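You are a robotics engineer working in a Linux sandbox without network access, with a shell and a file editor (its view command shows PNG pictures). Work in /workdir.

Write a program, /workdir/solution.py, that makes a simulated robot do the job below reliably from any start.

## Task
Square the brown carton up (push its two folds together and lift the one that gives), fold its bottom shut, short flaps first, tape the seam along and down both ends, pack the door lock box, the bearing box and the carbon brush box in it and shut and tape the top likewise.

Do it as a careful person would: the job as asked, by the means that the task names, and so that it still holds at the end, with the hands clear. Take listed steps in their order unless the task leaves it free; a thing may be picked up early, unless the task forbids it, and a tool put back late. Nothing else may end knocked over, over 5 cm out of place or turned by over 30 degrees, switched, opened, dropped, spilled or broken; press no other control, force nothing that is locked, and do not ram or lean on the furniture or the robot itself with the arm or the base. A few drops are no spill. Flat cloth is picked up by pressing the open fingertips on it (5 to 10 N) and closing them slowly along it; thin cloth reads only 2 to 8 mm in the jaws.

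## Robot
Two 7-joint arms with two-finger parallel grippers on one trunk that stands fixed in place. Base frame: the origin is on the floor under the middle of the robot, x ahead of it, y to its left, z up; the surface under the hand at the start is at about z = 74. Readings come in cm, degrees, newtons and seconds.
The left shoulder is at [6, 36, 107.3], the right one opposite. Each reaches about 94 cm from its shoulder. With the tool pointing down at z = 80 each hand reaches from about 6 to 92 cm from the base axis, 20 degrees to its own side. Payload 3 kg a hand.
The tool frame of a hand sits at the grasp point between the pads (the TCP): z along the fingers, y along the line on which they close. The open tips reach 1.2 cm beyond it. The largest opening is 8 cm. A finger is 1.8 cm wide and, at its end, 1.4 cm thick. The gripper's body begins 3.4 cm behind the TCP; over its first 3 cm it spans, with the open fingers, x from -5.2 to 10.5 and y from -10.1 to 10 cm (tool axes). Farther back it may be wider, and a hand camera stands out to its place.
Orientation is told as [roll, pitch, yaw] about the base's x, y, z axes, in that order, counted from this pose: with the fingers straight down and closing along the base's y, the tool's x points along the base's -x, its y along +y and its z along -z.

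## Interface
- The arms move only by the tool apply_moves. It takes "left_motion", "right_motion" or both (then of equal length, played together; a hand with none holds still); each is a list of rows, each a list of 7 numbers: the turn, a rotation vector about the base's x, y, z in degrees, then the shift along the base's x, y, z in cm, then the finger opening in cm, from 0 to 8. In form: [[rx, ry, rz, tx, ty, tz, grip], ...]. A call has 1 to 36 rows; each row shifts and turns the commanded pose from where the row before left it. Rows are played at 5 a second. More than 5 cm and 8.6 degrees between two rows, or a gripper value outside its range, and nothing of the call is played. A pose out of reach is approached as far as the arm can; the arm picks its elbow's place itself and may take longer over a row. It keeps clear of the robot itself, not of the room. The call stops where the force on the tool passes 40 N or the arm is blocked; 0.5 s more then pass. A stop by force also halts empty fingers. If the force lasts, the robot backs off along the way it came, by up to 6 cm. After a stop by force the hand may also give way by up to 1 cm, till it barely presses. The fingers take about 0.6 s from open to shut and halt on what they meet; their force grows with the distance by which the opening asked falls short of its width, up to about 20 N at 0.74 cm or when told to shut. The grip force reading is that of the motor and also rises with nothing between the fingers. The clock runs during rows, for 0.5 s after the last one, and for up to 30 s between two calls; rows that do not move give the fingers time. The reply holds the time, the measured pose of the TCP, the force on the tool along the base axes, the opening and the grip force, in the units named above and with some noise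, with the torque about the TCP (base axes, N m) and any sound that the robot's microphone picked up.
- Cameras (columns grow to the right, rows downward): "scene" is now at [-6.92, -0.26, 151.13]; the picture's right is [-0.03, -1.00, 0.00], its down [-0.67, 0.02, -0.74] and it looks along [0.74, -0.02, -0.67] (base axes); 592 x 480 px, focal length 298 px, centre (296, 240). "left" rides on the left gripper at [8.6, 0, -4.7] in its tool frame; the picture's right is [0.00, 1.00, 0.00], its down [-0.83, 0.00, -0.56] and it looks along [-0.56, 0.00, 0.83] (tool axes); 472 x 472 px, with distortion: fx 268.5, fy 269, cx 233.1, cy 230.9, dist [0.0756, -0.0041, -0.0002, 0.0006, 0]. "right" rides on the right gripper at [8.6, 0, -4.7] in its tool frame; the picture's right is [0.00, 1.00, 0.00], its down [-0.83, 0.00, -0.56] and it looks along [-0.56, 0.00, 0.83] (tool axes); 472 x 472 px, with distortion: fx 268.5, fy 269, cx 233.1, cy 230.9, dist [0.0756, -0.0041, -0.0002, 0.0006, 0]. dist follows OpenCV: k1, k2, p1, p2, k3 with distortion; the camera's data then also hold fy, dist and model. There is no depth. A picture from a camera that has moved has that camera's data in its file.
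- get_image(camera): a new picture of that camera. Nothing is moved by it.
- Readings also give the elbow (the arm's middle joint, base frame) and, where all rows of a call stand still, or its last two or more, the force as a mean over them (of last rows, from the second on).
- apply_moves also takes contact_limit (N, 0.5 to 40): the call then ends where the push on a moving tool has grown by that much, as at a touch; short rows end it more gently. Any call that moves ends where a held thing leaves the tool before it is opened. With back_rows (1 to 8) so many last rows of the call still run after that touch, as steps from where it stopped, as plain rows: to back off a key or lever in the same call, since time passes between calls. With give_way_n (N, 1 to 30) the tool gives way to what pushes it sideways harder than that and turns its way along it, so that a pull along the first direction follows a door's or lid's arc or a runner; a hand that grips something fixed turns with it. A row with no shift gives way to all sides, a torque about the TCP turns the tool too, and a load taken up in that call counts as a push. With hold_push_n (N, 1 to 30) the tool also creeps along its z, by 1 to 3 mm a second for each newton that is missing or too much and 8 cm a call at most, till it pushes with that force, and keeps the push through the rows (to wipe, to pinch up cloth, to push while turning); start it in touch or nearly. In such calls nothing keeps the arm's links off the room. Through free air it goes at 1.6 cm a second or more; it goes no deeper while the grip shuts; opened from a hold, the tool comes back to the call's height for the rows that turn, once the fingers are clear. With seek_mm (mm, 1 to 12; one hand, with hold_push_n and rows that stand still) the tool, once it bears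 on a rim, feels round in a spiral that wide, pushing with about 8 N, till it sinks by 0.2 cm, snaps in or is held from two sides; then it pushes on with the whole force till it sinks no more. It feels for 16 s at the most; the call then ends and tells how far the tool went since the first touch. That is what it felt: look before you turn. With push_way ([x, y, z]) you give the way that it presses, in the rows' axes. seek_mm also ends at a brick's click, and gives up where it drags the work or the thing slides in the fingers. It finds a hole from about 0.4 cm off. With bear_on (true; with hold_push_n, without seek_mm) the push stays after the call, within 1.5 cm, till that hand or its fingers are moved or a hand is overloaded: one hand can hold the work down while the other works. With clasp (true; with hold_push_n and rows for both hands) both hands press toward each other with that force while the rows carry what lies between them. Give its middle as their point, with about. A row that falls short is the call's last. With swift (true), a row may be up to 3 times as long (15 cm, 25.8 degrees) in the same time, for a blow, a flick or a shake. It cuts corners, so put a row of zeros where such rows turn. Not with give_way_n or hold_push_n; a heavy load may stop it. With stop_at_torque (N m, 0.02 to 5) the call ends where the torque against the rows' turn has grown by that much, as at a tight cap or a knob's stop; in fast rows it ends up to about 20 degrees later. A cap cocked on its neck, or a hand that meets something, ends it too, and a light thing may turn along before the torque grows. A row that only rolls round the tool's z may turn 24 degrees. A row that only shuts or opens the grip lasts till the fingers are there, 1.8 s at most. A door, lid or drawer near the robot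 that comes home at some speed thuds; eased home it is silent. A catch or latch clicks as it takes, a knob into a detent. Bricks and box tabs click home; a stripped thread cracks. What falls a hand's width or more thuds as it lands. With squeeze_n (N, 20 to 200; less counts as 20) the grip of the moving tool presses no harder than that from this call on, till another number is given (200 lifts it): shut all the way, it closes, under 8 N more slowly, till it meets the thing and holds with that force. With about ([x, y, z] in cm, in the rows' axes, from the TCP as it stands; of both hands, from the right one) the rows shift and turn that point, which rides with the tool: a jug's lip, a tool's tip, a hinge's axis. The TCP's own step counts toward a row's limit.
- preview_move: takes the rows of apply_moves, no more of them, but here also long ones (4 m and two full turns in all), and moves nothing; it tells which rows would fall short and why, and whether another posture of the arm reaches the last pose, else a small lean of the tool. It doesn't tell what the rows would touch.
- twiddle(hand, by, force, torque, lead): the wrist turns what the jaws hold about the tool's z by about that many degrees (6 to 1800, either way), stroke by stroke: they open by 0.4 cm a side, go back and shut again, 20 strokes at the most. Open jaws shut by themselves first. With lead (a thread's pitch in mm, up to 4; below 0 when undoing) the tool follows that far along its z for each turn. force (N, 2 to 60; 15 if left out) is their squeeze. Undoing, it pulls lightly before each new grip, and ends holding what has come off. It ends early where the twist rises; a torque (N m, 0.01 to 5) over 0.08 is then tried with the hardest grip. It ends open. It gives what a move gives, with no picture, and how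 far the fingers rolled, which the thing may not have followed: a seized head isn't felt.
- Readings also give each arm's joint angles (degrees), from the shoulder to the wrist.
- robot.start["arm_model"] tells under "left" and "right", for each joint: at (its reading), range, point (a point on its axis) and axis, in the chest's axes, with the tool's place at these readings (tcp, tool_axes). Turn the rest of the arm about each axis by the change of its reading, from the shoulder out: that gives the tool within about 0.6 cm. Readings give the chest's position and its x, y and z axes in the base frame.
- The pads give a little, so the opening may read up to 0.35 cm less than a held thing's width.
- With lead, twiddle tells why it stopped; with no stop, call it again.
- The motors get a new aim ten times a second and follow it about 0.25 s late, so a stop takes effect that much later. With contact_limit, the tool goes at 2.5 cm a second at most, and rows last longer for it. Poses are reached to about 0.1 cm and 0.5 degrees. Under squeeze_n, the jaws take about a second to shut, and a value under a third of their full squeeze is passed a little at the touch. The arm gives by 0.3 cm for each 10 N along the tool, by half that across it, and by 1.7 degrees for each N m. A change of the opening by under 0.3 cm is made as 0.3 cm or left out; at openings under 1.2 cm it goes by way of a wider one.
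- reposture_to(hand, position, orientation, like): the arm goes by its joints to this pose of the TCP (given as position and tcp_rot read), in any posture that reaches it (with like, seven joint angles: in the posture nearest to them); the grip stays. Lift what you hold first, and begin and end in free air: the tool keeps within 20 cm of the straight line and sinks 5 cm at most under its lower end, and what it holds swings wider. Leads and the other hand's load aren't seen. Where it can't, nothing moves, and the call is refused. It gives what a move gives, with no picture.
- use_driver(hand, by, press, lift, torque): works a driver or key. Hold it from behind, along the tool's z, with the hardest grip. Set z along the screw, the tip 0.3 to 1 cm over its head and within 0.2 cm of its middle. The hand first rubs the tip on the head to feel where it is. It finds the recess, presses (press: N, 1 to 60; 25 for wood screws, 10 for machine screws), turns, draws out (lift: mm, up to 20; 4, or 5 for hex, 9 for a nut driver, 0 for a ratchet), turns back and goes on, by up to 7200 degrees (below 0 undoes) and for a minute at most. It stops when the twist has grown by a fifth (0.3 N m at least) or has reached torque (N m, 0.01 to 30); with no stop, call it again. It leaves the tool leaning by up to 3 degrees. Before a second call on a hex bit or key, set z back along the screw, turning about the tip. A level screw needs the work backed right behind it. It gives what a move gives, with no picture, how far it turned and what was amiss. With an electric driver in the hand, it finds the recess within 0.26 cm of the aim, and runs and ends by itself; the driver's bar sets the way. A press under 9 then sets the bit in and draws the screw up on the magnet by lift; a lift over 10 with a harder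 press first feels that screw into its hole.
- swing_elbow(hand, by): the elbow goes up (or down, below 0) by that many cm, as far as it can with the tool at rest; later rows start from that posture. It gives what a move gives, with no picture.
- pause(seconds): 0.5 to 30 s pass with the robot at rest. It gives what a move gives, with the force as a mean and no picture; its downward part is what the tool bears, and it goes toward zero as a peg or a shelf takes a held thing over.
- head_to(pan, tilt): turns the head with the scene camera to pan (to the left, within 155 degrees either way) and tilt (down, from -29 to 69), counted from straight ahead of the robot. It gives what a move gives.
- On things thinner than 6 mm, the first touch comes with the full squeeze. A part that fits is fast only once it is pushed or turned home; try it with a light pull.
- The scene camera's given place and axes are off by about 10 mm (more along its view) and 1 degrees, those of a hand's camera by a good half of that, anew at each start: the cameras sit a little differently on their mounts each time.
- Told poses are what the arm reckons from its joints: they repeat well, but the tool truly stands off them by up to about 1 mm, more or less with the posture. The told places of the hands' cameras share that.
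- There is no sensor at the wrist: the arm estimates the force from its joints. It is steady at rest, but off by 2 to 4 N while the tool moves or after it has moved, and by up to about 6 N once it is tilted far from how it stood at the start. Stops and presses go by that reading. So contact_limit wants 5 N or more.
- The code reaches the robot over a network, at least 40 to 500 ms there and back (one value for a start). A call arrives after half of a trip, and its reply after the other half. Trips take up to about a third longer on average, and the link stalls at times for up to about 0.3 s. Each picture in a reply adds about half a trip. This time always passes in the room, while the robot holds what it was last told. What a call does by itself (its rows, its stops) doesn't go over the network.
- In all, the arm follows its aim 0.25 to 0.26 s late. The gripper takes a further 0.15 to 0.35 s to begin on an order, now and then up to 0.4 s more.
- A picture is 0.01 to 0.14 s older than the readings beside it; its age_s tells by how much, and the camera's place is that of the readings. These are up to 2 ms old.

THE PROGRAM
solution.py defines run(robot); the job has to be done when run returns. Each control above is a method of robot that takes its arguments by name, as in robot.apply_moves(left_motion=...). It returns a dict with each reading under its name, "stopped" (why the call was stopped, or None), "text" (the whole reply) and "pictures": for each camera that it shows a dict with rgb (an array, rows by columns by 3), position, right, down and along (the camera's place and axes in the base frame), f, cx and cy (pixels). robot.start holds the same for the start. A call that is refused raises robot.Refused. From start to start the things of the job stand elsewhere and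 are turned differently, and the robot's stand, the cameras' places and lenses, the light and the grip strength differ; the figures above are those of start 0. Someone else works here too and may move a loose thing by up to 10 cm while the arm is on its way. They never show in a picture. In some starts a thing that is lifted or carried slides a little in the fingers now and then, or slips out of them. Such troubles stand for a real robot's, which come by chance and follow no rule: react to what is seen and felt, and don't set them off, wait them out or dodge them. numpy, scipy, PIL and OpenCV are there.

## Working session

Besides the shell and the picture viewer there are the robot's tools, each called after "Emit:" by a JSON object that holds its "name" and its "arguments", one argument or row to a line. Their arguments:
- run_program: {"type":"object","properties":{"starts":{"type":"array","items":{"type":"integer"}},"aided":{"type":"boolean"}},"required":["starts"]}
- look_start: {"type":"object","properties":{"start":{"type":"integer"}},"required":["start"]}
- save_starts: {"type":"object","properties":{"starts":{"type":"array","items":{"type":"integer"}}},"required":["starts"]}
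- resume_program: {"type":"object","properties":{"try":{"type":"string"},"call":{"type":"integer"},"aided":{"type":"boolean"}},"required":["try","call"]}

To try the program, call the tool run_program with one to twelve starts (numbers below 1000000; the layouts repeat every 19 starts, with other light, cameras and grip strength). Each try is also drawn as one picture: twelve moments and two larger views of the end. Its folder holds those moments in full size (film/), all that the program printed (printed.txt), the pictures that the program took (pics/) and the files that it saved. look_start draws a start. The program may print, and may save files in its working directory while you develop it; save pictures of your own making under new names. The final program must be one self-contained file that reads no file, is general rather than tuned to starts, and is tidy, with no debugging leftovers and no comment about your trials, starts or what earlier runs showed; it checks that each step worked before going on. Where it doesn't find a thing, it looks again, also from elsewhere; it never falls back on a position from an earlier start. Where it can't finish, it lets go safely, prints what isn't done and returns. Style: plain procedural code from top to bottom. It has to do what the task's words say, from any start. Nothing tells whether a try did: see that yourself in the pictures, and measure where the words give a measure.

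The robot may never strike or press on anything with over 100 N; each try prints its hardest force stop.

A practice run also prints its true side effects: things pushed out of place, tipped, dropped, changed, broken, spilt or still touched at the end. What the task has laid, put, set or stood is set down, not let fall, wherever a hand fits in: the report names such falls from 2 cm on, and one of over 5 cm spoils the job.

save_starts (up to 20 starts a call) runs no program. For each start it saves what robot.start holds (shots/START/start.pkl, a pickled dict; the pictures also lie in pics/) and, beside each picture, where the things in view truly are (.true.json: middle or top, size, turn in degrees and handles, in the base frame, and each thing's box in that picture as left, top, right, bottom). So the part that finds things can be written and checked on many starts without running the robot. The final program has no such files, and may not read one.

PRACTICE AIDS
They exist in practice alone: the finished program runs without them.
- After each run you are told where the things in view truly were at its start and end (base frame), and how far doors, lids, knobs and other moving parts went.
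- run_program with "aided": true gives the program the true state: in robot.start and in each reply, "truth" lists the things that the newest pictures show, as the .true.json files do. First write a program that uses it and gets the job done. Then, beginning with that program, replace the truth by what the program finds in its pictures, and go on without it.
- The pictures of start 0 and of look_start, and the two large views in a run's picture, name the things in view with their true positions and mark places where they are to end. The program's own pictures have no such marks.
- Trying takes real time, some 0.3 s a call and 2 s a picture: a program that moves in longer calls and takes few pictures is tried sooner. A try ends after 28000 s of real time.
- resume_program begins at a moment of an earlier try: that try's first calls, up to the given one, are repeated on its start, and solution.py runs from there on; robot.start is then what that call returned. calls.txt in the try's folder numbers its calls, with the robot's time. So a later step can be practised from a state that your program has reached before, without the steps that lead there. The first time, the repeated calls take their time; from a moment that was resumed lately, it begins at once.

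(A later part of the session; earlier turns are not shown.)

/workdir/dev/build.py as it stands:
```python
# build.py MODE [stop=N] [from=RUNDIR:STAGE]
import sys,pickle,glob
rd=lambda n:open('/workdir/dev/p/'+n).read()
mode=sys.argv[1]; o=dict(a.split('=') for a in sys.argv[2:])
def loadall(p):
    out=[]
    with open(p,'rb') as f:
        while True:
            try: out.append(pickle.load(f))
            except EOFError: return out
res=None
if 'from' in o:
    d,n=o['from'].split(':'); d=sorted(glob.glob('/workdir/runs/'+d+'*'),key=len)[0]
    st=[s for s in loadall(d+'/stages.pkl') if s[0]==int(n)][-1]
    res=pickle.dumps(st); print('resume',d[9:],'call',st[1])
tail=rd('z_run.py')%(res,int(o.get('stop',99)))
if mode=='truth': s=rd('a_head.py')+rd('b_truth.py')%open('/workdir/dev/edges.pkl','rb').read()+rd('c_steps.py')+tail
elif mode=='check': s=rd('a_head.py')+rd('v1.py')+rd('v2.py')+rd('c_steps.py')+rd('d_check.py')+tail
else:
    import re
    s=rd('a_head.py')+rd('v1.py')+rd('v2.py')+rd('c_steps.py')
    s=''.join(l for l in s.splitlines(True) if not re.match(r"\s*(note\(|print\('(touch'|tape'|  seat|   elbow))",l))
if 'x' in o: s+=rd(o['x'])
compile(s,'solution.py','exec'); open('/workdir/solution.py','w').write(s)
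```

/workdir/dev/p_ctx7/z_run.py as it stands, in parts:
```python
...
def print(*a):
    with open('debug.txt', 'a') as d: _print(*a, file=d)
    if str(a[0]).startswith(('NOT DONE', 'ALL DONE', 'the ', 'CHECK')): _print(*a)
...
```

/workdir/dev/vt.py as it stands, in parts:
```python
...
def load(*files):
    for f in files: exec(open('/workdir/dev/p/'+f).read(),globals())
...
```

Emit:
{"name": "run_program", "arguments": {
  "starts": [160,161,162,163,164,165,166,167,168,169]
}}

```text
start 160: the program ran to its end; ended at 977 s after 472 calls; force stops 0; side effects: none; picture: runs/091_start160/film.png
truly, at the start (base frame, cm): brown carton middle [64.2, -8.7, 74.2], turned -100.0 degrees; door lock box middle [59.4, 23.7, 76.0], turned -119.0 degrees; brown carton inside top [59.8, -7.9, 81.3], turned -100.0 degrees; bearing box middle [82.6, 18.4, 75.0], turned 117.0 degrees; carbon brush box middle [72.6, 14.9, 75.3], turned 25.0 degrees; brown carton back wall middle [61.8, -22.4, 75.1], turned to 178.0 degrees (shut 90.0, open 0.0); brown carton back bottom flap middle [53.3, -21.0, 75.1], turned to 0.0 degrees (shut 90.0, open 0.0); brown carton back top flap middle [70.3, -23.9, 75.1], turned to 0.0 degrees (shut 90.0, open 0.0); brown carton front bottom flap middle [55.7, -7.2, 74.2], turned to 0.0 degrees (shut 90.0, open 0.0); brown carton left wall middle [64.7, -5.7, 74.8], turned to 2.0 degrees (shut 90.0, open 0.0); brown carton front top flap middle [72.7, -10.1, 74.2], turned to 0.0 degrees (shut 90.0, open 0.0); brown carton left bottom flap middle [56.6, -4.3, 74.8], turned to 0.0 degrees (shut 90.0, open 0.0); brown carton left top flap middle [72.8, -7.1, 74.8], turned to 0.0 degrees (shut 90.0, open 0.0);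 red tape gun middle [86.9, -50.5, 76.9], turned -5.0 degrees
truly, at the end (base frame, cm): brown carton middle [62.5, 1.4, 79.2], turned 0.0 degrees
truly, parts that move: brown carton back wall turns from 90 (shut) to 0 (open) degrees: 178 at the start, 45 to 178 on the way, 92 at the end; brown carton back bottom flap turns from 90 (shut) to 0 (open) degrees: 0 at the start, 0 to 90.4 on the way, 90 at the end; brown carton back top flap turns from 90 (shut) to 0 (open) degrees: 0 at the start, -100.4 to 90.4 on the way, 90.2 at the end; brown carton front bottom flap turns from 90 (shut) to 0 (open) degrees: 0 at the start, -0.3 to 90.3 on the way, 90.1 at the end; brown carton left wall turns from 90 (shut) to 0 (open) degrees: 2 at the start, 2 to 135 on the way, 88 at the end; brown carton front top flap turns from 90 (shut) to 0 (open) degrees: 0 at the start, -100.4 to 90.4 on the way, 90.3 at the end; brown carton left bottom flap turns from 90 (shut) to 0 (open) degrees: 0 at the start, 0 to 166.7 on the way, 89.7 at the end; brown carton left top flap turns from 90 (shut) to 0 (open) degrees: 0 at the start, -102.6 to 167 on the way, 90 at the end
the door lock box slipped from the fingers
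the bearing box slipped from the fingers
a held thing slipped from the fingers
the tape gun slid in the fingers
the tape gun slid in the fingers
the tape gun slid in the fingers

start 161: the program ran to its end; ended at 957 s after 364 calls; force stops 0; side effects: none; picture: runs/091_start161/film.png
truly, at the start (base frame, cm): brown carton middle [68.9, -8.9, 74.2], turned -98.0 degrees; door lock box middle [67.8, 23.6, 76.0], turned 27.0 degrees; brown carton inside top [64.5, -8.3, 81.3], turned -98.0 degrees; bearing box middle [79.7, 5.8, 75.0], turned 174.0 degrees; carbon brush box middle [67.4, 11.9, 75.3], turned -132.0 degrees; brown carton back bottom flap middle [58.5, -21.6, 75.1], turned to 0.0 degrees (shut 90.0, open 0.0); brown carton back wall middle [67.1, -22.7, 75.1], turned to 178.0 degrees (shut 90.0, open 0.0); brown carton front bottom flap middle [60.4, -7.7, 74.2], turned to 0.0 degrees (shut 90.0, open 0.0); brown carton left bottom flap middle [61.2, -4.8, 74.8], turned to 0.0 degrees (shut 90.0, open 0.0); brown carton left wall middle [69.3, -5.9, 74.8], turned to 2.0 degrees (shut 90.0, open 0.0); brown carton back top flap middle [75.6, -23.9, 75.1], turned to 0.0 degrees (shut 90.0, open 0.0); brown carton front top flap middle [77.5, -10.0, 74.2], turned to 0.0 degrees (shut 90.0, open 0.0); brown carton left top flap middle [77.5, -7.0, 74.8], turned to 0.0 degrees (shut 90.0, open 0.0)
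truly, at the end (base frame, cm): brown carton middle [63.7, 1.3, 79.2], turned -1.0 degrees
truly, parts that move: brown carton back bottom flap turns from 90 (shut) to 0 (open) degrees: 0 at the start, 0 to 90.4 on the way, 90.1 at the end; brown carton back wall turns from 90 (shut) to 0 (open) degrees: 178 at the start, 45 to 178 on the way, 92.7 at the end; brown carton front bottom flap turns from 90 (shut) to 0 (open) degrees: 0 at the start, -0.5 to 90.3 on the way, 90.1 at the end; brown carton left bottom flap turns from 90 (shut) to 0 (open) degrees: 0 at the start, 0 to 165.8 on the way, 89.7 at the end; brown carton left wall turns from 90 (shut) to 0 (open) degrees: 2 at the start, 2 to 135 on the way, 87.3 at the end; brown carton back top flap turns from 90 (shut) to 0 (open) degrees: 0 at the start, -97.8 to 90.3 on the way, 90.2 at the end; brown carton front top flap turns from 90 (shut) to 0 (open) degrees: 0 at the start, -99.1 to 90.4 on the way, 90.3 at the end; brown carton left top flap turns from 90 (shut) to 0 (open) degrees: 0 at the start, -98.1 to 164.9 on the way, 90 at the end

start 162: the program ran to its end; ended at 862 s after 359 calls; force stops 0; side effects: none; picture: runs/091_start162/film.png
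truly, at the start (base frame, cm): brown carton middle [71.9, -15.2, 74.2], turned -78.0 degrees; door lock box middle [76.0, 19.3, 76.0], turned -92.0 degrees; brown carton inside top [67.5, -16.1, 81.3], turned -78.0 degrees; bearing box middle [75.4, 6.2, 75.0], turned 16.0 degrees; carbon brush box middle [86.0, 3.9, 75.3], turned 80.0 degrees; brown carton back bottom flap middle [66.3, -30.6, 75.1], turned to 0.0 degrees (shut 90.0, open 0.0); brown carton front bottom flap middle [63.5, -16.9, 74.2], turned to 0.0 degrees (shut 90.0, open 0.0); brown carton left bottom flap middle [63.2, -13.9, 74.8], turned to 0.0 degrees (shut 90.0, open 0.0); brown carton back wall middle [74.8, -28.9, 75.1], turned to 178.0 degrees (shut 90.0, open 0.0); brown carton left wall middle [71.3, -12.2, 74.8], turned to 2.0 degrees (shut 90.0, open 0.0); brown carton back top flap middle [83.2, -27.1, 75.1], turned to 0.0 degrees (shut 90.0, open 0.0); red tape gun middle [77.2, -57.0, 76.9], turned 26.0 degrees; brown carton front top flap middle [80.4, -13.4, 74.2], turned to 0.0 degrees (shut 90.0, open 0.0)
truly, at the end (base frame, cm): brown carton middle [64.4, 2.4, 79.2], turned -7.0 degrees
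truly, parts that move: brown carton back bottom flap turns from 90 (shut) to 0 (open) degrees: 0 at the start, 0 to 90.4 on the way, 90 at the end; brown carton front bottom flap turns from 90 (shut) to 0 (open) degrees: 0 at the start, -0.1 to 90.3 on the way, 90 at the end; brown carton left bottom flap turns from 90 (shut) to 0 (open) degrees: 0 at the start, 0 to 166.7 on the way, 89.7 at the end; brown carton back wall turns from 90 (shut) to 0 (open) degrees: 178 at the start, 45 to 178 on the way, 91.6 at the end; brown carton left wall turns from 90 (shut) to 0 (open) degrees: 2 at the start, 2 to 135 on the way, 88.4 at the end; brown carton back top flap turns from 90 (shut) to 0 (open) degrees: 0 at the start, -97.8 to 90.3 on the way, 90.2 at the end; brown carton front top flap turns from 90 (shut) to 0 (open) degrees: 0 at the start, -100.5 to 90.4 on the way, 90.3 at the end; brown carton left top flap turns from 90 (shut) to 0 (open) degrees: 0 at the start, -100 to 163.9 on the way, 90 at the end
a hand fell 6 cm short of its aim

start 163: the program ran to its end; ended at 908 s after 336 calls; force stops 0; side effects: none; picture: runs/091_start163/film.png
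truly, at the start (base frame, cm): brown carton middle [67.9, -20.1, 74.2], turned -48.0 degrees; door lock box middle [59.2, 9.3, 76.0], turned -82.0 degrees; brown carton inside top [64.6, -23.1, 81.3], turned -48.0 degrees; bearing box middle [76.4, 11.0, 75.0], turned 64.0 degrees; carbon brush box middle [65.0, 22.1, 75.3], turned -9.0 degrees; brown carton left bottom flap middle [59.8, -23.4, 74.8], turned to 0.0 degrees (shut 90.0, open 0.0); brown carton front bottom flap middle [61.6, -25.9, 74.2], turned to 0.0 degrees (shut 90.0, open 0.0); brown carton back bottom flap middle [71.0, -36.2, 75.1], turned to 0.0 degrees (shut 90.0, open 0.0); brown carton left wall middle [65.9, -17.9, 74.8], turned to 2.0 degrees (shut 90.0, open 0.0); brown carton back wall middle [77.4, -30.4, 75.1], turned to 178.0 degrees (shut 90.0, open 0.0); brown carton left top flap middle [72.0, -12.3, 74.8], turned to 0.0 degrees (shut 90.0, open 0.0); brown carton front top flap middle [74.3, -14.3, 74.2], turned to 0.0 degrees (shut 90.0, open 0.0)
truly, at the end (base frame, cm): brown carton middle [64.0, -2.3, 79.2], turned -2.0 degrees; brown carton back top flap middle [64.3, -13.1, 84.3], turned to 90.1 degrees (shut 90.0, open 0.0)
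truly, parts that move: brown carton left bottom flap turns from 90 (shut) to 0 (open) degrees: 0 at the start, 0 to 165.9 on the way, 89.7 at the end; brown carton front bottom flap turns from 90 (shut) to 0 (open) degrees: 0 at the start, -0.1 to 90.3 on the way, 90 at the end; brown carton back bottom flap turns from 90 (shut) to 0 (open) degrees: 0 at the start, 0 to 90.3 on the way, 90 at the end; brown carton left wall turns from 90 (shut) to 0 (open) degrees: 2 at the start, 2 to 135 on the way, 87.3 at the end; brown carton back wall turns from 90 (shut) to 0 (open) degrees: 178 at the start, 45 to 178 on the way, 92.7 at the end; brown carton left top flap turns from 90 (shut) to 0 (open) degrees: 0 at the start, -101.4 to 165.6 on the way, 90 at the end; brown carton front top flap turns from 90 (shut) to 0 (open) degrees: 0 at the start, -97.6 to 90.3 on the way, 90.3 at the end; brown carton back top flap turns from 90 (shut) to 0 (open) degrees: 0 at the start, -99 to 90.3 on the way, 90.1 at the end

start 164: the program ran to its end; ended at 758 s after 327 calls; force stops 0; side effects: none; picture: runs/091_start164/film.png
truly, at the start (base frame, cm): brown carton middle [70.3, -5.8, 74.2], turned -105.0 degrees; door lock box middle [78.6, 14.2, 76.0], turned -178.0 degrees; brown carton inside top [65.9, -4.6, 81.3], turned -105.0 degrees; bearing box middle [71.2, 21.2, 75.0], turned -96.0 degrees; carbon brush box middle [71.3, 34.7, 75.3], turned 18.0 degrees; brown carton back bottom flap middle [58.3, -17.0, 75.1], turned to 0.0 degrees (shut 90.0, open 0.0); brown carton back wall middle [66.6, -19.3, 75.1], turned to 178.0 degrees (shut 90.0, open 0.0); brown carton front bottom flap middle [61.9, -3.5, 74.2], turned to 0.0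 degrees (shut 90.0, open 0.0); brown carton left bottom flap middle [63.1, -0.7, 74.8], turned to 0.0 degrees (shut 90.0, open 0.0); brown carton left wall middle [71.0, -2.8, 74.8], turned to 2.0 degrees (shut 90.0, open 0.0); brown carton back top flap middle [75.0, -21.5, 75.1], turned to 0.0 degrees (shut 90.0, open 0.0); brown carton front top flap middle [78.6, -8.0, 74.2], turned to 0.0 degrees (shut 90.0, open 0.0); brown carton left top flap middle [79.0, -5.0, 74.8], turned to 0.0 degrees (shut 90.0, open 0.0); red tape gun middle [72.9, -44.6, 76.9], turned 10.0 degrees
truly, at the end (base frame, cm): brown carton middle [64.0, 4.8, 79.2], turned 0.0 degrees; red tape gun middle [73.0, -44.5, 76.9], turned 11.0 degrees
truly, parts that move: brown carton back bottom flap turns from 90 (shut) to 0 (open) degrees: 0 at the start, 0 to 90.3 on the way, 90.1 at the end; brown carton back wall turns from 90 (shut) to 0 (open) degrees: 178 at the start, 45 to 178 on the way, 91.3 at the end; brown carton front bottom flap turns from 90 (shut) to 0 (open) degrees: 0 at the start, 0 to 90.3 on the way, 90.1 at the end; brown carton left bottom flap turns from 90 (shut) to 0 (open) degrees: 0 at the start, 0 to 167.5 on the way, 89.7 at the end; brown carton left wall turns from 90 (shut) to 0 (open) degrees: 2 at the start, 2 to 135 on the way, 88.7 at the end; brown carton back top flap turns from 90 (shut) to 0 (open) degrees: 0 at the start, -98.7 to 90.4 on the way, 90.2 at the end; brown carton front top flap turns from 90 (shut) to 0 (open) degrees: 0 at the start, -98.3 to 90.4 on the way, 90.3 at the end; brown carton left top flap turns from 90 (shut) to 0 (open) degrees: 0 at the start, -98.4 to 167 on the way, 90.1 at the end

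start 165: the program ran to its end; ended at 884 s after 350 calls; force stops 0; side effects: none; picture: runs/091_start165/film.png
truly, at the start (base frame, cm): door lock box middle [60.4, 18.7, 76.0], turned -15.0 degrees; brown carton inside top [64.0, -7.3, 81.3], turned -89.0 degrees; bearing box middle [76.6, 14.8, 75.0], turned 44.0 degrees; carbon brush box middle [83.6, 31.3, 75.3], turned -51.0 degrees; brown carton back bottom flap middle [60.1, -21.4, 75.1], turned to 0.0 degrees (shut 90.0, open 0.0); brown carton back wall middle [68.7, -21.2, 75.1], turned to 178.0 degrees (shut 90.0, open 0.0); brown carton front bottom flap middle [59.8, -7.4, 74.2], turned to 0.0 degrees (shut 90.0, open 0.0); brown carton left bottom flap middle [60.1, -4.4, 74.8], turned to 0.0 degrees (shut 90.0, open 0.0); brown carton left wall middle [68.4, -4.2, 74.8], turned to 2.0 degrees (shut 90.0, open 0.0); brown carton back top flap middle [77.4, -21.1, 75.1], turned to 0.0 degrees (shut 90.0, open 0.0); brown carton front top flap middle [77.1, -7.1, 74.2], turned to 0.0 degrees (shut 90.0, open 0.0); brown carton left top flap middle [76.6, -4.1, 74.8], turned to 0.0 degrees (shut 90.0, open 0.0); red tape gun middle [78.4, -40.1, 76.9], turned 24.0 degrees
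truly, at the end (base frame, cm): brown carton middle [64.2, 9.1, 79.2], turned -1.0 degrees; brown carton front top flap middle [64.1, 5.5, 84.3], turned to 90.3 degrees (shut 90.0, open 0.0); brown carton left top flap middle [57.7, 2.1, 83.9], turned to 90.0 degrees (shut 90.0, open 0.0); brown carton left wall middle [54.2, 2.0, 79.2], turned to 87.3 degrees (shut 90.0, open 0.0)
truly, parts that move: brown carton back bottom flap turns from 90 (shut) to 0 (open) degrees: 0 at the start, 0 to 90.4 on the way, 90 at the end; brown carton back wall turns from 90 (shut) to 0 (open) degrees: 178 at the start, 45 to 178 on the way, 92.7 at the end; brown carton front bottom flap turns from 90 (shut) to 0 (open) degrees: 0 at the start, -0.2 to 90.3 on the way, 90 at the end; brown carton left bottom flap turns from 90 (shut) to 0 (open) degrees: 0 at the start, 0 to 165.6 on the way, 89.7 at the end; brown carton left wall turns from 90 (shut) to 0 (open) degrees: 2 at the start, 2 to 135 on the way, 87.3 at the end; brown carton back top flap turns from 90 (shut) to 0 (open) degrees: 0 at the start, -99.7 to 90.4 on the way, 90.2 at the end; brown carton front top flap turns from 90 (shut) to 0 (open) degrees: 0 at the start, -97.5 to 90.4 on the way, 90.3 at the end; brown carton left top flap turns from 90 (shut) to 0 (open) degrees: 0 at the start, -99.2 to 167 on the way, 90 at the end
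the bearing box slipped from the fingers

start 166: the program ran to its end; ended at 825 s after 375 calls; force stops 0; side effects: none; picture: runs/091_start166/film.png
truly, at the start (base frame, cm): brown carton middle [69.6, -15.4, 74.2], turned -66.0 degrees; door lock box middle [80.2, 3.9, 76.0], turned 89.0 degrees; brown carton inside top [65.6, -17.2, 81.3], turned -66.0 degrees; bearing box middle [55.7, 16.5, 75.0], turned 96.0 degrees; carbon brush box middle [65.2, 5.7, 75.3], turned -100.0 degrees; brown carton back bottom flap middle [67.5, -31.7, 75.1], turned to 0.0 degrees (shut 90.0, open 0.0); brown carton front bottom flap middle [61.8, -19.0, 74.2], turned to 0.0 degrees (shut 90.0, open 0.0); brown carton left bottom flap middle [60.9, -16.0, 74.8], turned to 0.0 degrees (shut 90.0, open 0.0); brown carton right bottom flap middle [69.1, -34.3, 74.4], turned to -0.0 degrees (shut 90.0, open 0.0); brown carton back wall middle [75.4, -28.2, 75.1], turned to 178.0 degrees (shut 90.0, open 0.0); brown carton left wall middle [68.4, -12.7, 74.8], turned to 2.0 degrees (shut 90.0, open 0.0); brown carton left top flap middle [75.9, -9.3, 74.8], turned to 0.0 degrees (shut 90.0, open 0.0); brown carton front top flap middle [77.5, -11.9, 74.2], turned to 0.0 degrees (shut 90.0, open 0.0); brown carton back top flap middle [83.2, -24.6, 75.1], turned to 0.0 degrees (shut 90.0, open 0.0)
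truly, at the end (base frame, cm): brown carton middle [64.0, -2.1, 79.2], turned -1.0 degrees; brown carton back top flap middle [64.3, -12.9, 84.3], turned to 90.2 degrees (shut 90.0, open 0.0)
truly, parts that move: brown carton back bottom flap turns from 90 (shut) to 0 (open) degrees: 0 at the start, 0 to 90.4 on the way, 90 at the end; brown carton front bottom flap turns from 90 (shut) to 0 (open) degrees: 0 at the start, -0.1 to 90.3 on the way, 90 at the end; brown carton left bottom flap turns from 90 (shut) to 0 (open) degrees: 0 at the start, 0 to 166.6 on the way, 89.7 at the end; brown carton right bottom flap turns from 90 (shut) to 0 (open) degrees: -0 at the start, -0 to 165.9 on the way, 89.7 at the end; brown carton back wall turns from 90 (shut) to 0 (open) degrees: 178 at the start, 45 to 178 on the way, 92 at the end; brown carton left wall turns from 90 (shut) to 0 (open) degrees: 2 at the start, 2 to 135 on the way, 88 at the end; brown carton left top flap turns from 90 (shut) to 0 (open) degrees: 0 at the start, -98.7 to 167 on the way, 90 at the end; brown carton front top flap turns from 90 (shut) to 0 (open) degrees: 0 at the start, -99.5 to 90.4 on the way, 90.3 at the end

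start 167: the program ran to its end; ended at 837 s after 362 calls; force stops 0; side effects: none; picture: runs/091_start167/film.png
truly, at the start (base frame, cm): brown carton middle [72.9, -14.0, 74.2], turned -118.0 degrees; door lock box middle [78.6, 14.5, 76.0], turned -93.0 degrees; brown carton inside top [68.9, -11.9, 81.3], turned -118.0 degrees; bearing box middle [56.9, 5.0, 75.0], turned -28.0 degrees; carbon brush box middle [73.2, 26.8, 75.3], turned -133.0 degrees; brown carton back bottom flap middle [58.7, -22.3, 75.1], turned to 0.0 degrees (shut 90.0, open 0.0); brown carton back wall middle [66.4, -26.3, 75.1], turned to 178.0 degrees (shut 90.0, open 0.0); brown carton front bottom flap middle [65.2, -9.9, 74.2], turned to 0.0 degrees (shut 90.0, open 0.0); brown carton back top flap middle [74.0, -30.4, 75.1], turned to 0.0 degrees (shut 90.0, open 0.0); brown carton left bottom flap middle [67.0, -7.5, 74.8], turned to 0.0 degrees (shut 90.0, open 0.0); brown carton left wall middle [74.3, -11.3, 74.8], turned to 2.0 degrees (shut 90.0, open 0.0); brown carton front top flap middle [80.5, -18.0, 74.2], turned to 0.0 degrees (shut 90.0, open 0.0); brown carton left top flap middle [81.6, -15.1, 74.8], turned to 0.0 degrees (shut 90.0, open 0.0); red tape gun middle [79.4, -49.4, 76.9], turned 4.0 degrees
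truly, at the end (base frame, cm): brown carton middle [63.7, 1.2, 79.2], turned 0.0 degrees
truly, parts that move: brown carton back bottom flap turns from 90 (shut) to 0 (open) degrees: 0 at the start, 0 to 90.4 on the way, 90 at the end; brown carton back wall turns from 90 (shut) to 0 (open) degrees: 178 at the start, 45 to 178 on the way, 92.7 at the end; brown carton front bottom flap turns from 90 (shut) to 0 (open) degrees: 0 at the start, 0 to 90.3 on the way, 90 at the end; brown carton back top flap turns from 90 (shut) to 0 (open) degrees: 0 at the start, -99.1 to 90.3 on the way, 90.2 at the end; brown carton left bottom flap turns from 90 (shut) to 0 (open) degrees: 0 at the start, 0 to 166.3 on the way, 89.7 at the end; brown carton left wall turns from 90 (shut) to 0 (open) degrees: 2 at the start, 2 to 135 on the way, 87.3 at the end; brown carton front top flap turns from 90 (shut) to 0 (open) degrees: 0 at the start, -97.8 to 90.4 on the way, 90.3 at the end; brown carton left top flap turns from 90 (shut) to 0 (open) degrees: 0 at the start, -97.9 to 166.6 on the way, 90 at the end
the bearing box slipped from the fingers
the bearing box slipped from the fingers

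start 168: the program ran to its end; ended at 815 s after 349 calls; force stops 0; side effects: none; picture: runs/091_start168/film.png
truly, at the start (base frame, cm): brown carton middle [69.6, -18.4, 74.2], turned -50.0 degrees; door lock box middle [62.8, -0.7, 76.0], turned -179.0 degrees; brown carton inside top [66.2, -21.2, 81.3], turned -50.0 degrees; bearing box middle [73.0, -0.2, 75.0], turned 3.0 degrees; carbon brush box middle [67.3, 14.2, 75.3], turned -37.0 degrees; brown carton left bottom flap middle [61.4, -21.3, 74.8], turned to 0.0 degrees (shut 90.0, open 0.0); brown carton front bottom flap middle [63.0, -23.9, 74.2], turned to 0.0 degrees (shut 90.0, open 0.0); brown carton left wall middle [67.7, -16.1, 74.8], turned to 2.0 degrees (shut 90.0, open 0.0); brown carton back bottom flap middle [71.9, -34.7, 75.1], turned to 0.0 degrees (shut 90.0, open 0.0); brown carton back wall middle [78.5, -29.2, 75.1], turned to 178.0 degrees (shut 90.0, open 0.0); brown carton left top flap middle [74.1, -10.8, 74.8], turned to 0.0 degrees (shut 90.0, open 0.0); brown carton front top flap middle [76.3, -12.9, 74.2], turned to 0.0 degrees (shut 90.0, open 0.0); brown carton back top flap middle [85.2, -23.7, 75.1], turned to 0.0 degrees (shut 90.0, open 0.0)
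truly, at the end (base frame, cm): brown carton middle [62.9, -3.5, 79.2], turned 5.0 degrees; brown carton left top flap middle [57.1, -11.1, 83.9], turned to 90.0 degrees (shut 90.0, open 0.0); brown carton back top flap middle [64.2, -14.2, 84.3], turned to 90.2 degrees (shut 90.0, open 0.0); brown carton back wall middle [64.5, -17.7, 79.2], turned to 91.5 degrees (shut 90.0, open 0.0)
truly, parts that move: brown carton left bottom flap turns from 90 (shut) to 0 (open) degrees: 0 at the start, 0 to 167.4 on the way, 89.7 at the end; brown carton front bottom flap turns from 90 (shut) to 0 (open) degrees: 0 at the start, -0.2 to 90.4 on the way, 90 at the end; brown carton left wall turns from 90 (shut) to 0 (open) degrees: 2 at the start, 2 to 135 on the way, 88.5 at the end; brown carton back bottom flap turns from 90 (shut) to 0 (open) degrees: 0 at the start, 0 to 90.3 on the way, 90 at the end; brown carton back wall turns from 90 (shut) to 0 (open) degrees: 178 at the start, 45 to 178 on the way, 91.5 at the end; brown carton left top flap turns from 90 (shut) to 0 (open) degrees: 0 at the start, -101.8 to 167.2 on the way, 90 at the end; brown carton front top flap turns from 90 (shut) to 0 (open) degrees: 0 at the start, -96.9 to 90.3 on the way, 90.3 at the end; brown carton back top flap turns from 90 (shut) to 0 (open) degrees: 0 at the start, -100.6 to 90.4 on the way, 90.2 at the end

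start 169: the program ran to its end; ended at 819 s after 378 calls; force stops 0; side effects: none; picture: runs/091_start169/film.png
truly, at the start (base frame, cm): brown carton middle [75.6, -16.2, 74.2], turned -123.0 degrees; door lock box middle [68.1, 13.5, 76.0], turned -76.0 degrees; brown carton inside top [71.8, -13.8, 81.3], turned -123.0 degrees; bearing box middle [65.8, 1.3, 75.0], turned -97.0 degrees; carbon brush box middle [87.4, 9.0, 75.3], turned 104.0 degrees; brown carton back bottom flap middle [60.7, -23.2, 75.1], turned to 0.0 degrees (shut 90.0, open 0.0); brown carton back wall middle [67.9, -27.9, 75.1], turned to 178.0 degrees (shut 90.0, open 0.0); brown carton left bottom flap middle [70.3, -9.2, 74.8], turned to 0.0 degrees (shut 90.0, open 0.0); brown carton front bottom flap middle [68.4, -11.5, 74.2], turned to 0.0 degrees (shut 90.0, open 0.0); brown carton back top flap middle [75.1, -32.6, 75.1], turned to 0.0 degrees (shut 90.0, open 0.0); brown carton left wall middle [77.2, -13.7, 74.8], turned to 2.0 degrees (shut 90.0, open 0.0); brown carton front top flap middle [82.8, -20.9, 74.2], turned to 0.0 degrees (shut 90.0, open 0.0); brown carton left top flap middle [84.1, -18.2, 74.8], turned to 0.0 degrees (shut 90.0, open 0.0)
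truly, at the end (base frame, cm): brown carton middle [68.7, 1.2, 79.2], turned -1.0 degrees
truly, parts that move: brown carton back bottom flap turns from 90 (shut) to 0 (open) degrees: 0 at the start, 0 to 90.3 on the way, 90 at the end; brown carton back wall turns from 90 (shut) to 0 (open) degrees: 178 at the start, 45 to 178 on the way, 91.7 at the end; brown carton left bottom flap turns from 90 (shut) to 0 (open) degrees: 0 at the start, 0 to 168.3 on the way, 89.7 at the end; brown carton front bottom flap turns from 90 (shut) to 0 (open) degrees: 0 at the start, -0.1 to 90.4 on the way, 90 at the end; brown carton back top flap turns from 90 (shut) to 0 (open) degrees: 0 at the start, -96.9 to 90.3 on the way, 90.2 at the end; brown carton left wall turns from 90 (shut) to 0 (open) degrees: 2 at the start, 2 to 135 on the way, 88.3 at the end; brown carton front top flap turns from 90 (shut) to 0 (open) degrees: 0 at the start, -99.4 to 90.3 on the way, 90.3 at the end; brown carton left top flap turns from 90 (shut) to 0 (open) degrees: 0 at the start, -98.1 to 164.8 on the way, 90 at the end
a held thing slipped from the fingers
the tape gun slid in the fingers
the tape gun slid in the fingers
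```

```bash
cd /workdir/runs && ls 091_start160 091_start160/film; ls 091_start160/pics | wc -l; ls 091_start160/pics | tail -8; python -c "
from PIL import Image
import glob
for f in sorted(glob.glob('091_start160/film/*')): print(f, Image.open(f).size)
print(Image.open('091_start160/film.png').size)"
```

```text
091_start160:
calls.txt
film
film.png
pics
printed.txt
solution.py

091_start160/film:
00_0s.png
01_41s.png
02_78s.png
03_113s.png
04_158s.png
05_236s.png
06_294s.png
07_413s.png
08_575s.png
09_713s.png
10_836s.png
11_977s.png
260
520_right.json
520_right.png
523_left.json
523_left.png
524_right.json
524_right.png
526_right.json
526_right.png
091_start160/film/00_0s.png (640, 400)
091_start160/film/01_41s.png (640, 400)
091_start160/film/02_78s.png (640, 400)
091_start160/film/03_113s.png (640, 400)
091_start160/film/04_158s.png (640, 400)
091_start160/film/05_236s.png (640, 400)
091_start160/film/06_294s.png (640, 400)
091_start160/film/07_413s.png (640, 400)
091_start160/film/08_575s.png (640, 400)
091_start160/film/09_713s.png (640, 400)
091_start160/film/10_836s.png (640, 400)
091_start160/film/11_977s.png (640, 400)
(1280, 1000)
```

View /workdir/runs/091_start160/film.png

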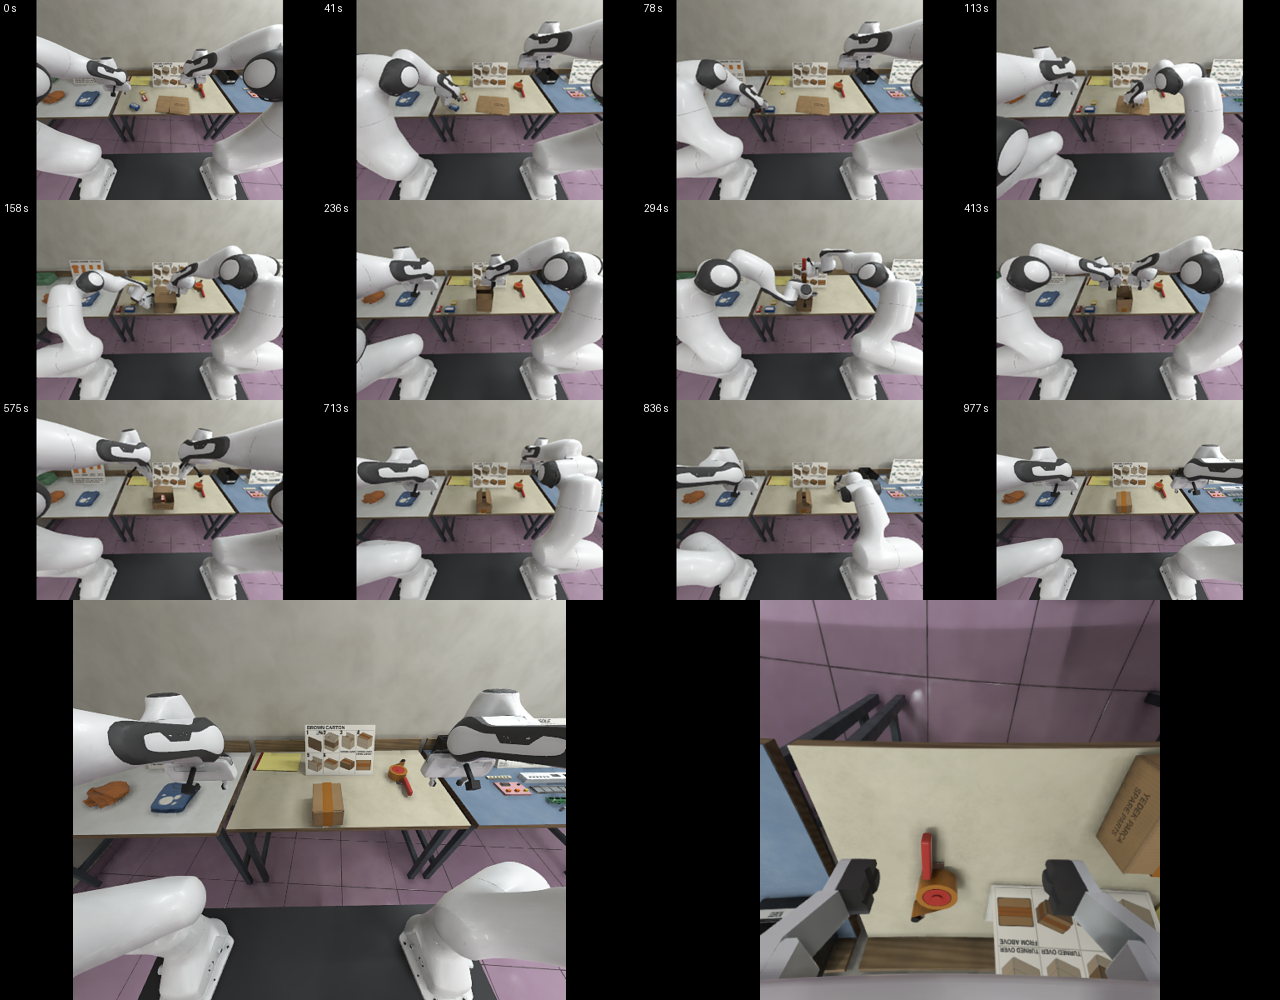

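```bash
cd /workdir/runs && head -30 091_start161/calls.txt; cat 091_start161/pics/$(ls 091_start161/pics | grep json | tail -1); cat ../dev/wall.py
```

```text
1 3.0 s apply_moves
2 3.5 s get_image
3 4.1 s get_image
4 7.2 s apply_moves
5 7.7 s get_image
6 8.3 s get_image
7 12.0 s apply_moves
8 12.5 s get_image
9 13.3 s get_image
10 16.6 s apply_moves
11 17.1 s get_image
12 17.8 s get_image
13 28.6 s apply_moves
14 29.0 s get_image
15 32.2 s apply_moves
16 32.6 s get_image
17 34.3 s apply_moves
18 36.5 s apply_moves
19 39.0 s apply_moves
20 39.4 s get_image
21 41.6 s apply_moves
22 42.1 s get_image
23 47.2 s apply_moves
24 50.9 s apply_moves
25 54.0 s apply_moves
26 57.9 s apply_moves
27 58.4 s get_image
28 62.5 s apply_moves
29 63.0 s get_image
30 64.6 s apply_moves
{"position": [68.56, -51.88, 107.88], "right": [0.2443, 0.9697, -0.0026], "down": [0.7546, -0.1884, 0.6287], "along": [0.6091, -0.1555, -0.7777], "f": 268.5, "cx": 233.1, "cy": 230.9, "fy": 269.0, "dist": [0.0756, -0.0041, -0.0002, 0.0006, 0], "model": "radial", "age_s": 0.041}import vt,sys,glob; from vt import *
vt.load('a_head.py','v1.py'); globals().update(vars(vt))
ims=[];lab=[]
for d in sys.argv[1:]:
    for e in log(d):
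        if e['tag'].startswith('picture tape_holds') or e['tag'].startswith('tape_holds'):
            state.update(e['state']); v=view_of(e); rim=state['form'][0]
            ys,zs=np.arange(5,-5,-1/18),np.arange(-10.8,1,1/18)[::-1]
            P=point_on(state['carton'],np.stack(np.broadcast_arrays(-LONG-0.18,ys[None],rim+0.2+zs[:,None]),-1))
            uv=project(v,P).astype(np.float32); im=cv2.remap(v['rgb'],uv[...,0],uv[...,1],cv2.INTER_CUBIC)
            im=np.clip(im*(130/np.median(im[...,0])),0,255).astype(np.uint8)
            for k in range(11): im[18+18*k,:12 if k%5==0 else 6]=255
            ims.append(im);lab.append(d[9:]+' %d'%rim)
sheet(ims,8,labels=lab)
```

```bash
cd /workdir/dev && cat > ends.py <<'E'
# ends.py RUNDIRS: bottom tape, packed boxes, top tape and last frame of final-build runs -> /tmp/e.png
import sys,glob,json,numpy as np,cv2
rows=[]
for d in sys.argv[1:]:
    P=[(f[:-5],json.load(open(f))) for f in sorted(glob.glob(d+'/pics/*.json')) if 'true' not in f]
    ends=[f for f,j in P if f.endswith('right') and abs(j['position'][1])<22 and j['position'][0]<50 and j['along'][0]>0.8]
    packs=[f for f,j in P if f.endswith('left') and abs(j['position'][1])<18 and 100<j['position'][2]<103 and abs(j['right'][1])>0.98 and j['position'][0]>45]
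    hi=[f for f in ends if dict(P)[f]['position'][2]>np.mean([dict(P)[g]['position'][2] for g in ends])]
    def g(f,box):
        if f is None: return np.zeros((200,200,3),np.uint8)
        im=cv2.imread(f+'.png')[box[1]:box[3],box[0]:box[2]]; return cv2.resize(im,(200,200),interpolation=cv2.INTER_AREA)
    last=cv2.imread(sorted(glob.glob(d+'/film/*'))[-1])[130:250,240:420]
    row=np.hstack([g(hi[-1] if hi else None,(106,40,366,300)),g(packs[-1] if packs else None,(76,20,396,340)),g(ends[-1] if ends else None,(106,40,366,300)),cv2.resize(last,(300,200),interpolation=cv2.INTER_CUBIC)])
    cv2.putText(row,d.split('_start')[-1],(4,16),0,0.6,(0,255,255),2); rows.append(row)
if len(rows)%2: rows.append(rows[0]*0)
cv2.imwrite('/tmp/e.png',np.vstack([np.hstack(rows[i:i+2]) for i in range(0,len(rows),2)]))
E
python ends.py ../runs/091_start*
```

```text
(no output)
```

View /tmp/e.png

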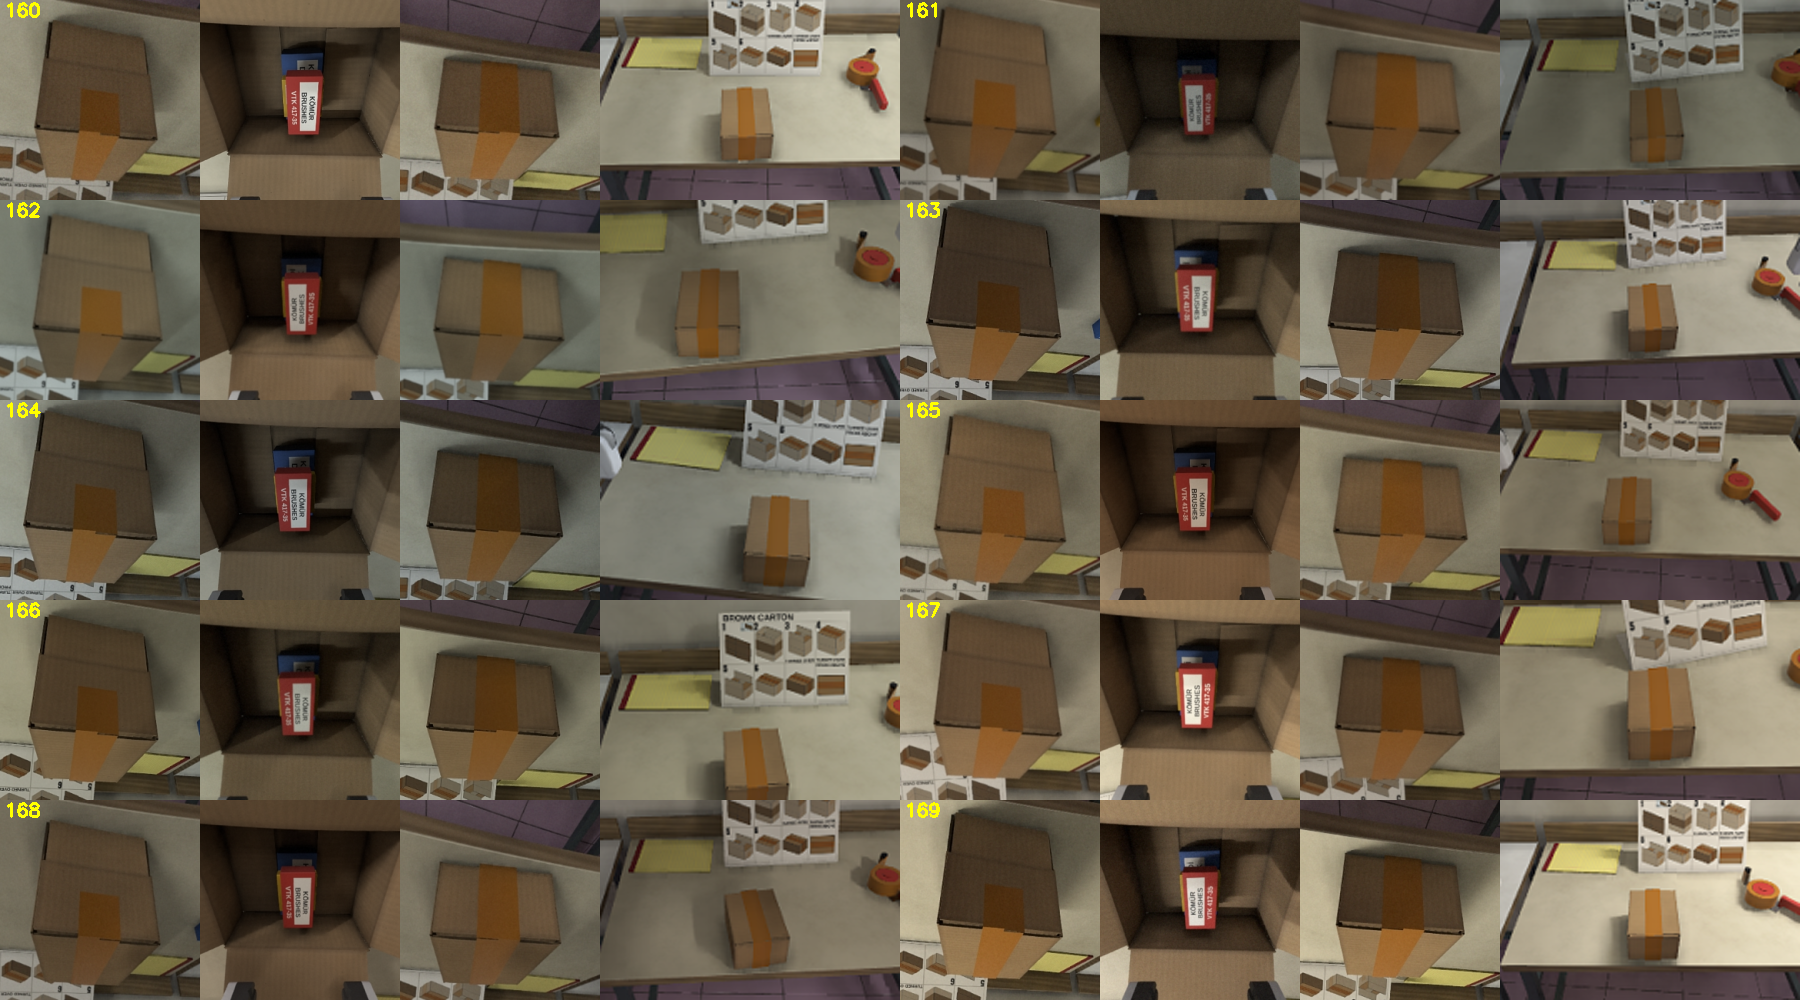

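```bash
cd /workdir/runs && cat 091_start162/printed.txt; python - <<'E'
import glob,json
for d in ['091_start162','091_start161']:
    print(d)
    out=[]
    for f in sorted(glob.glob(d+'/pics/*.json')):
        j=json.load(open(f)); out.append('%s%s%s'%(f.split('/')[-1][:3],f.split('_')[-1][0],[round(x) for x in j['position']]))
    print(' '.join(out).replace(', ',',')[:5200] if d.endswith('2') else len(out))
E
```

```text
a hand fell 6 cm short of its aim
091_start162
000l[56,23,112] 000r[45,-33,109] 000s[-7,-1,150] 002l[59,32,107] 003r[59,-18,107] 006l[49,17,96] 007r[49,-33,96] 009l[55,-9,107] 010r[55,-59,107] 013l[49,12,120] 014r[49,-38,120] 017l[65,22,101] 019l[76,28,89] 024l[76,28,82] 027l[76,28,86] 034l[63,11,100] 036l[67,4,88] 041l[67,4,80] 043l[67,4,85] 050l[69,10,97] 061l[64,13,100] 064l[78,16,88] 069l[78,16,80] 071l[78,16,85] 079r[57,-26,113] 088r[48,-19,113] 091l[64,15,86] 112l[49,15,124] 113r[49,-28,124] 125l[49,16,124] 126r[49,-28,124] 134l[48,16,124] 135r[49,-28,124] 143l[49,16,124] 144r[49,-28,124] 151l[49,16,124] 152r[49,-28,124] 157r[49,-28,124] 159r[63,-54,109] 161r[66,-64,88] 167r[66,-64,79] 169r[66,-64,83] 174r[77,-8,122] 202r[35,-10,102] 204l[49,15,124] 205r[49,-28,124] 216l[51,16,117] 217r[51,-28,117] 229l[49,15,117] 230r[49,-28,117] 236l[49,16,117] 237r[49,-28,117] 245l[49,16,117] 246r[49,-28,117] 253l[49,15,117] 254r[49,-28,117] 257l[45,30,102] 259l[56,25,93] 263l[56,25,85] 265l[56,25,89] 271l[58,-6,101] 273l[55,28,101] 275l[57,26,88] 279l[57,26,80] 281l[57,26,85] 287l[57,-6,101] 289l[56,35,101] 291l[58,35,88] 295l[58,35,80] 297l[58,35,85] 303l[56,-6,101] 305l[49,16,117] 306r[49,-27,117] 312l[49,16,117] 313r[49,-27,117] 320l[49,16,117] 321r[49,-27,117] 330l[49,16,117] 331r[49,-28,117] 337l[48,15,117] 338r[48,-28,117] 345l[48,15,117] 346r[48,-28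,117] 350r[48,-28,117] 353l[48,16,117] 354r[48,-27,117] 358r[48,-27,117] 361r[63,-54,109] 363r[66,-64,88] 368r[66,-64,79] 370r[66,-64,83] 375r[76,-9,115] 402r[33,-5,95] 406l[48,16,117] 407r[48,-27,117] 409r[63,-54,109]
091_start161
96
```

View /workdir/runs/091_start162/film.png

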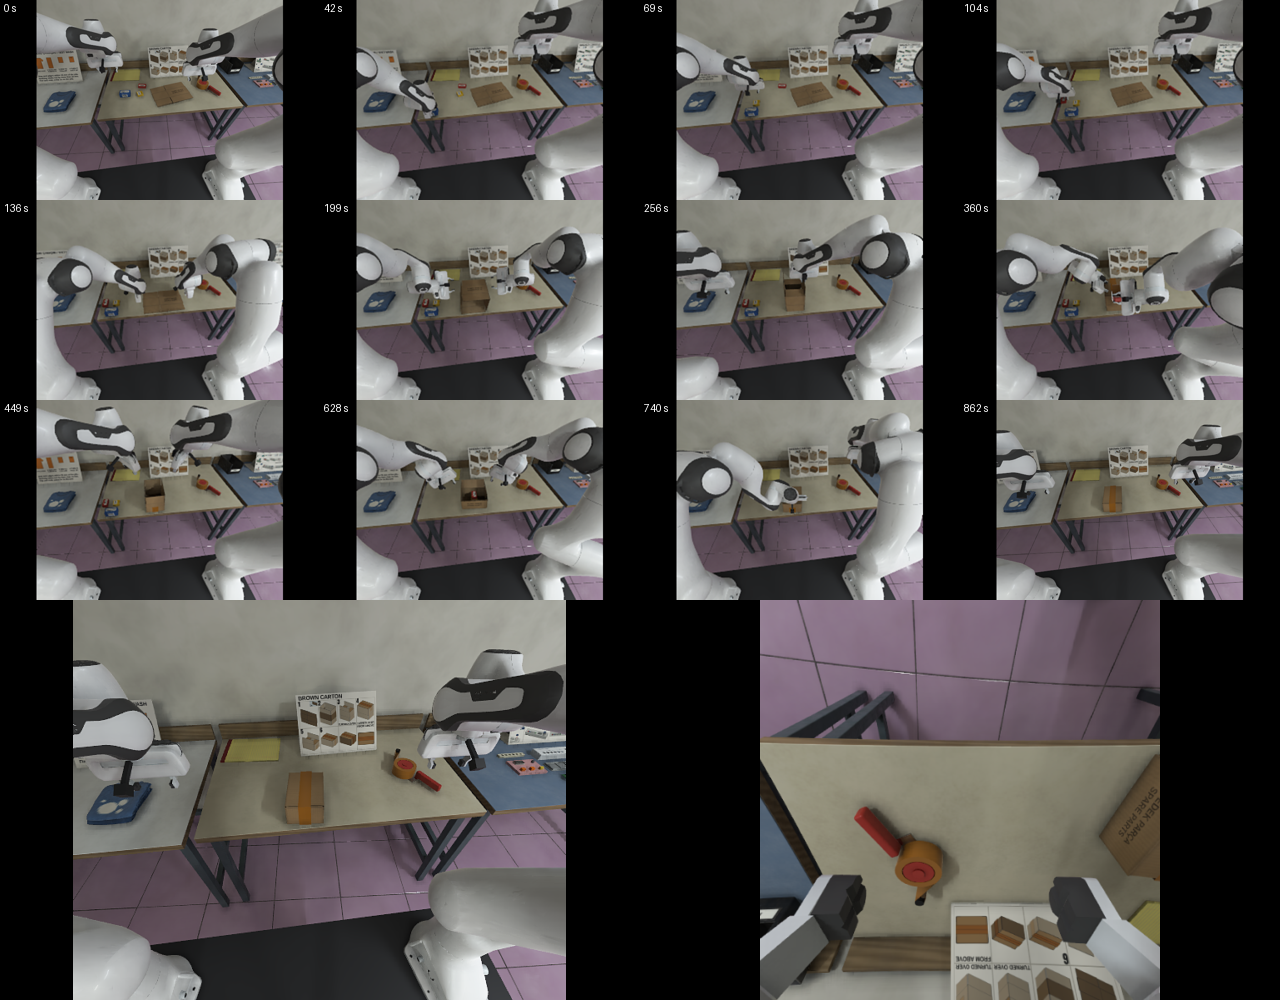

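```bash
cd /workdir/runs && python - <<'E'
import glob
for d in sorted(glob.glob('091_start16[1-4,6,8]')):
    L=[l.split() for l in open(d+'/calls.txt')]
    s=''.join({'apply_moves':'m','get_image':'I','pause':'p','reposture_to':'R','swing_elbow':'S'}[l[-1]] for l in L)
    import re
    print(d, re.sub(r'm+',lambda m:str(len(m.group())),s))
E
```

```text
091_start161 1II1II1II1II1I1I3I1I4I1I3I1I4I7I1I3I1I5I6I1I15II9II5II6II5II3I1I1I3pI1I4I23I1II9II9II5II6II5II2I1I3I1I4I1I1I5I7I1I3I1I4I1I1I3I1I4I1II5II5II6RII5II5II3I1I1I3pI1I4I22I1RII1I1
091_start162 1II1II1II1II1I1I3I1I4I1I3I1I4I7I1I3I1I5I6I1I15II9II5II6II5II3I1I1I3pI1I4I23I1II9II9II5II6II5II2I1I3I1I4I1I1I3I1I4I1I1I3I1I4I1II5II5II6RII5II5II3I2II3I1I1I3pI1I4I24I1RRII1I1
091_start163 1II1II1II1II1I1I3I1I4I1I3I1I5I6I1I15II9II5II6II5II3I1I1I3pI1I4I29I1II9II9II5II6II5II2I1I3I1I4I1I1I3I1I4I1I1I3I1I4I1II5II5II6RII5II5II3I1I1I3pI1I4I25I1RII1I1
091_start164 1II1II1II1II1I1I3I1I4I1I3I1I5I6I1I15II9II5II6II5II3I1I1I3pI1I4I23I1II9II9II5II6II5II2I1I3I1I4I1I1I3I1I4I1I1I3I1I4I1II5II5II6RII5II5II3I1I1I3pI1I4I22I1RII1I1
091_start166 1II1II1II1II1I1I3I1I4I1I5I1I3I1I4I7I1I3I1I5I6I1I15II9II5II6II5II3I1I4p3I1I3pI1I4I23I1II9II9II5II6II5II2I1I3I1I4I1I1I3I1I4I1I1I3I1I4I1II5II5II6RII5II5II3I1I1I3pI1I4I22I1RII1IR4p3I1
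091_start168 1II1II1II1II1I1I3I1I4I1I3I1I4I1I3I1I5I6I1I15II9II5II6II5II3I1I1I3pI1I4I22I1II9II9II5II6II5II2I1I3I1I4I1I1I3I1I4I1I1I3I1I4I1II5II5II6RII5II5II3I2II3I1I1I3pI1I4I24I1RII1I1
```

```bash
cd /workdir/dev && cp ../solution.py final_091.py && cp -r p p_ctx8 && python build.py check
```

```text
(no output)
```

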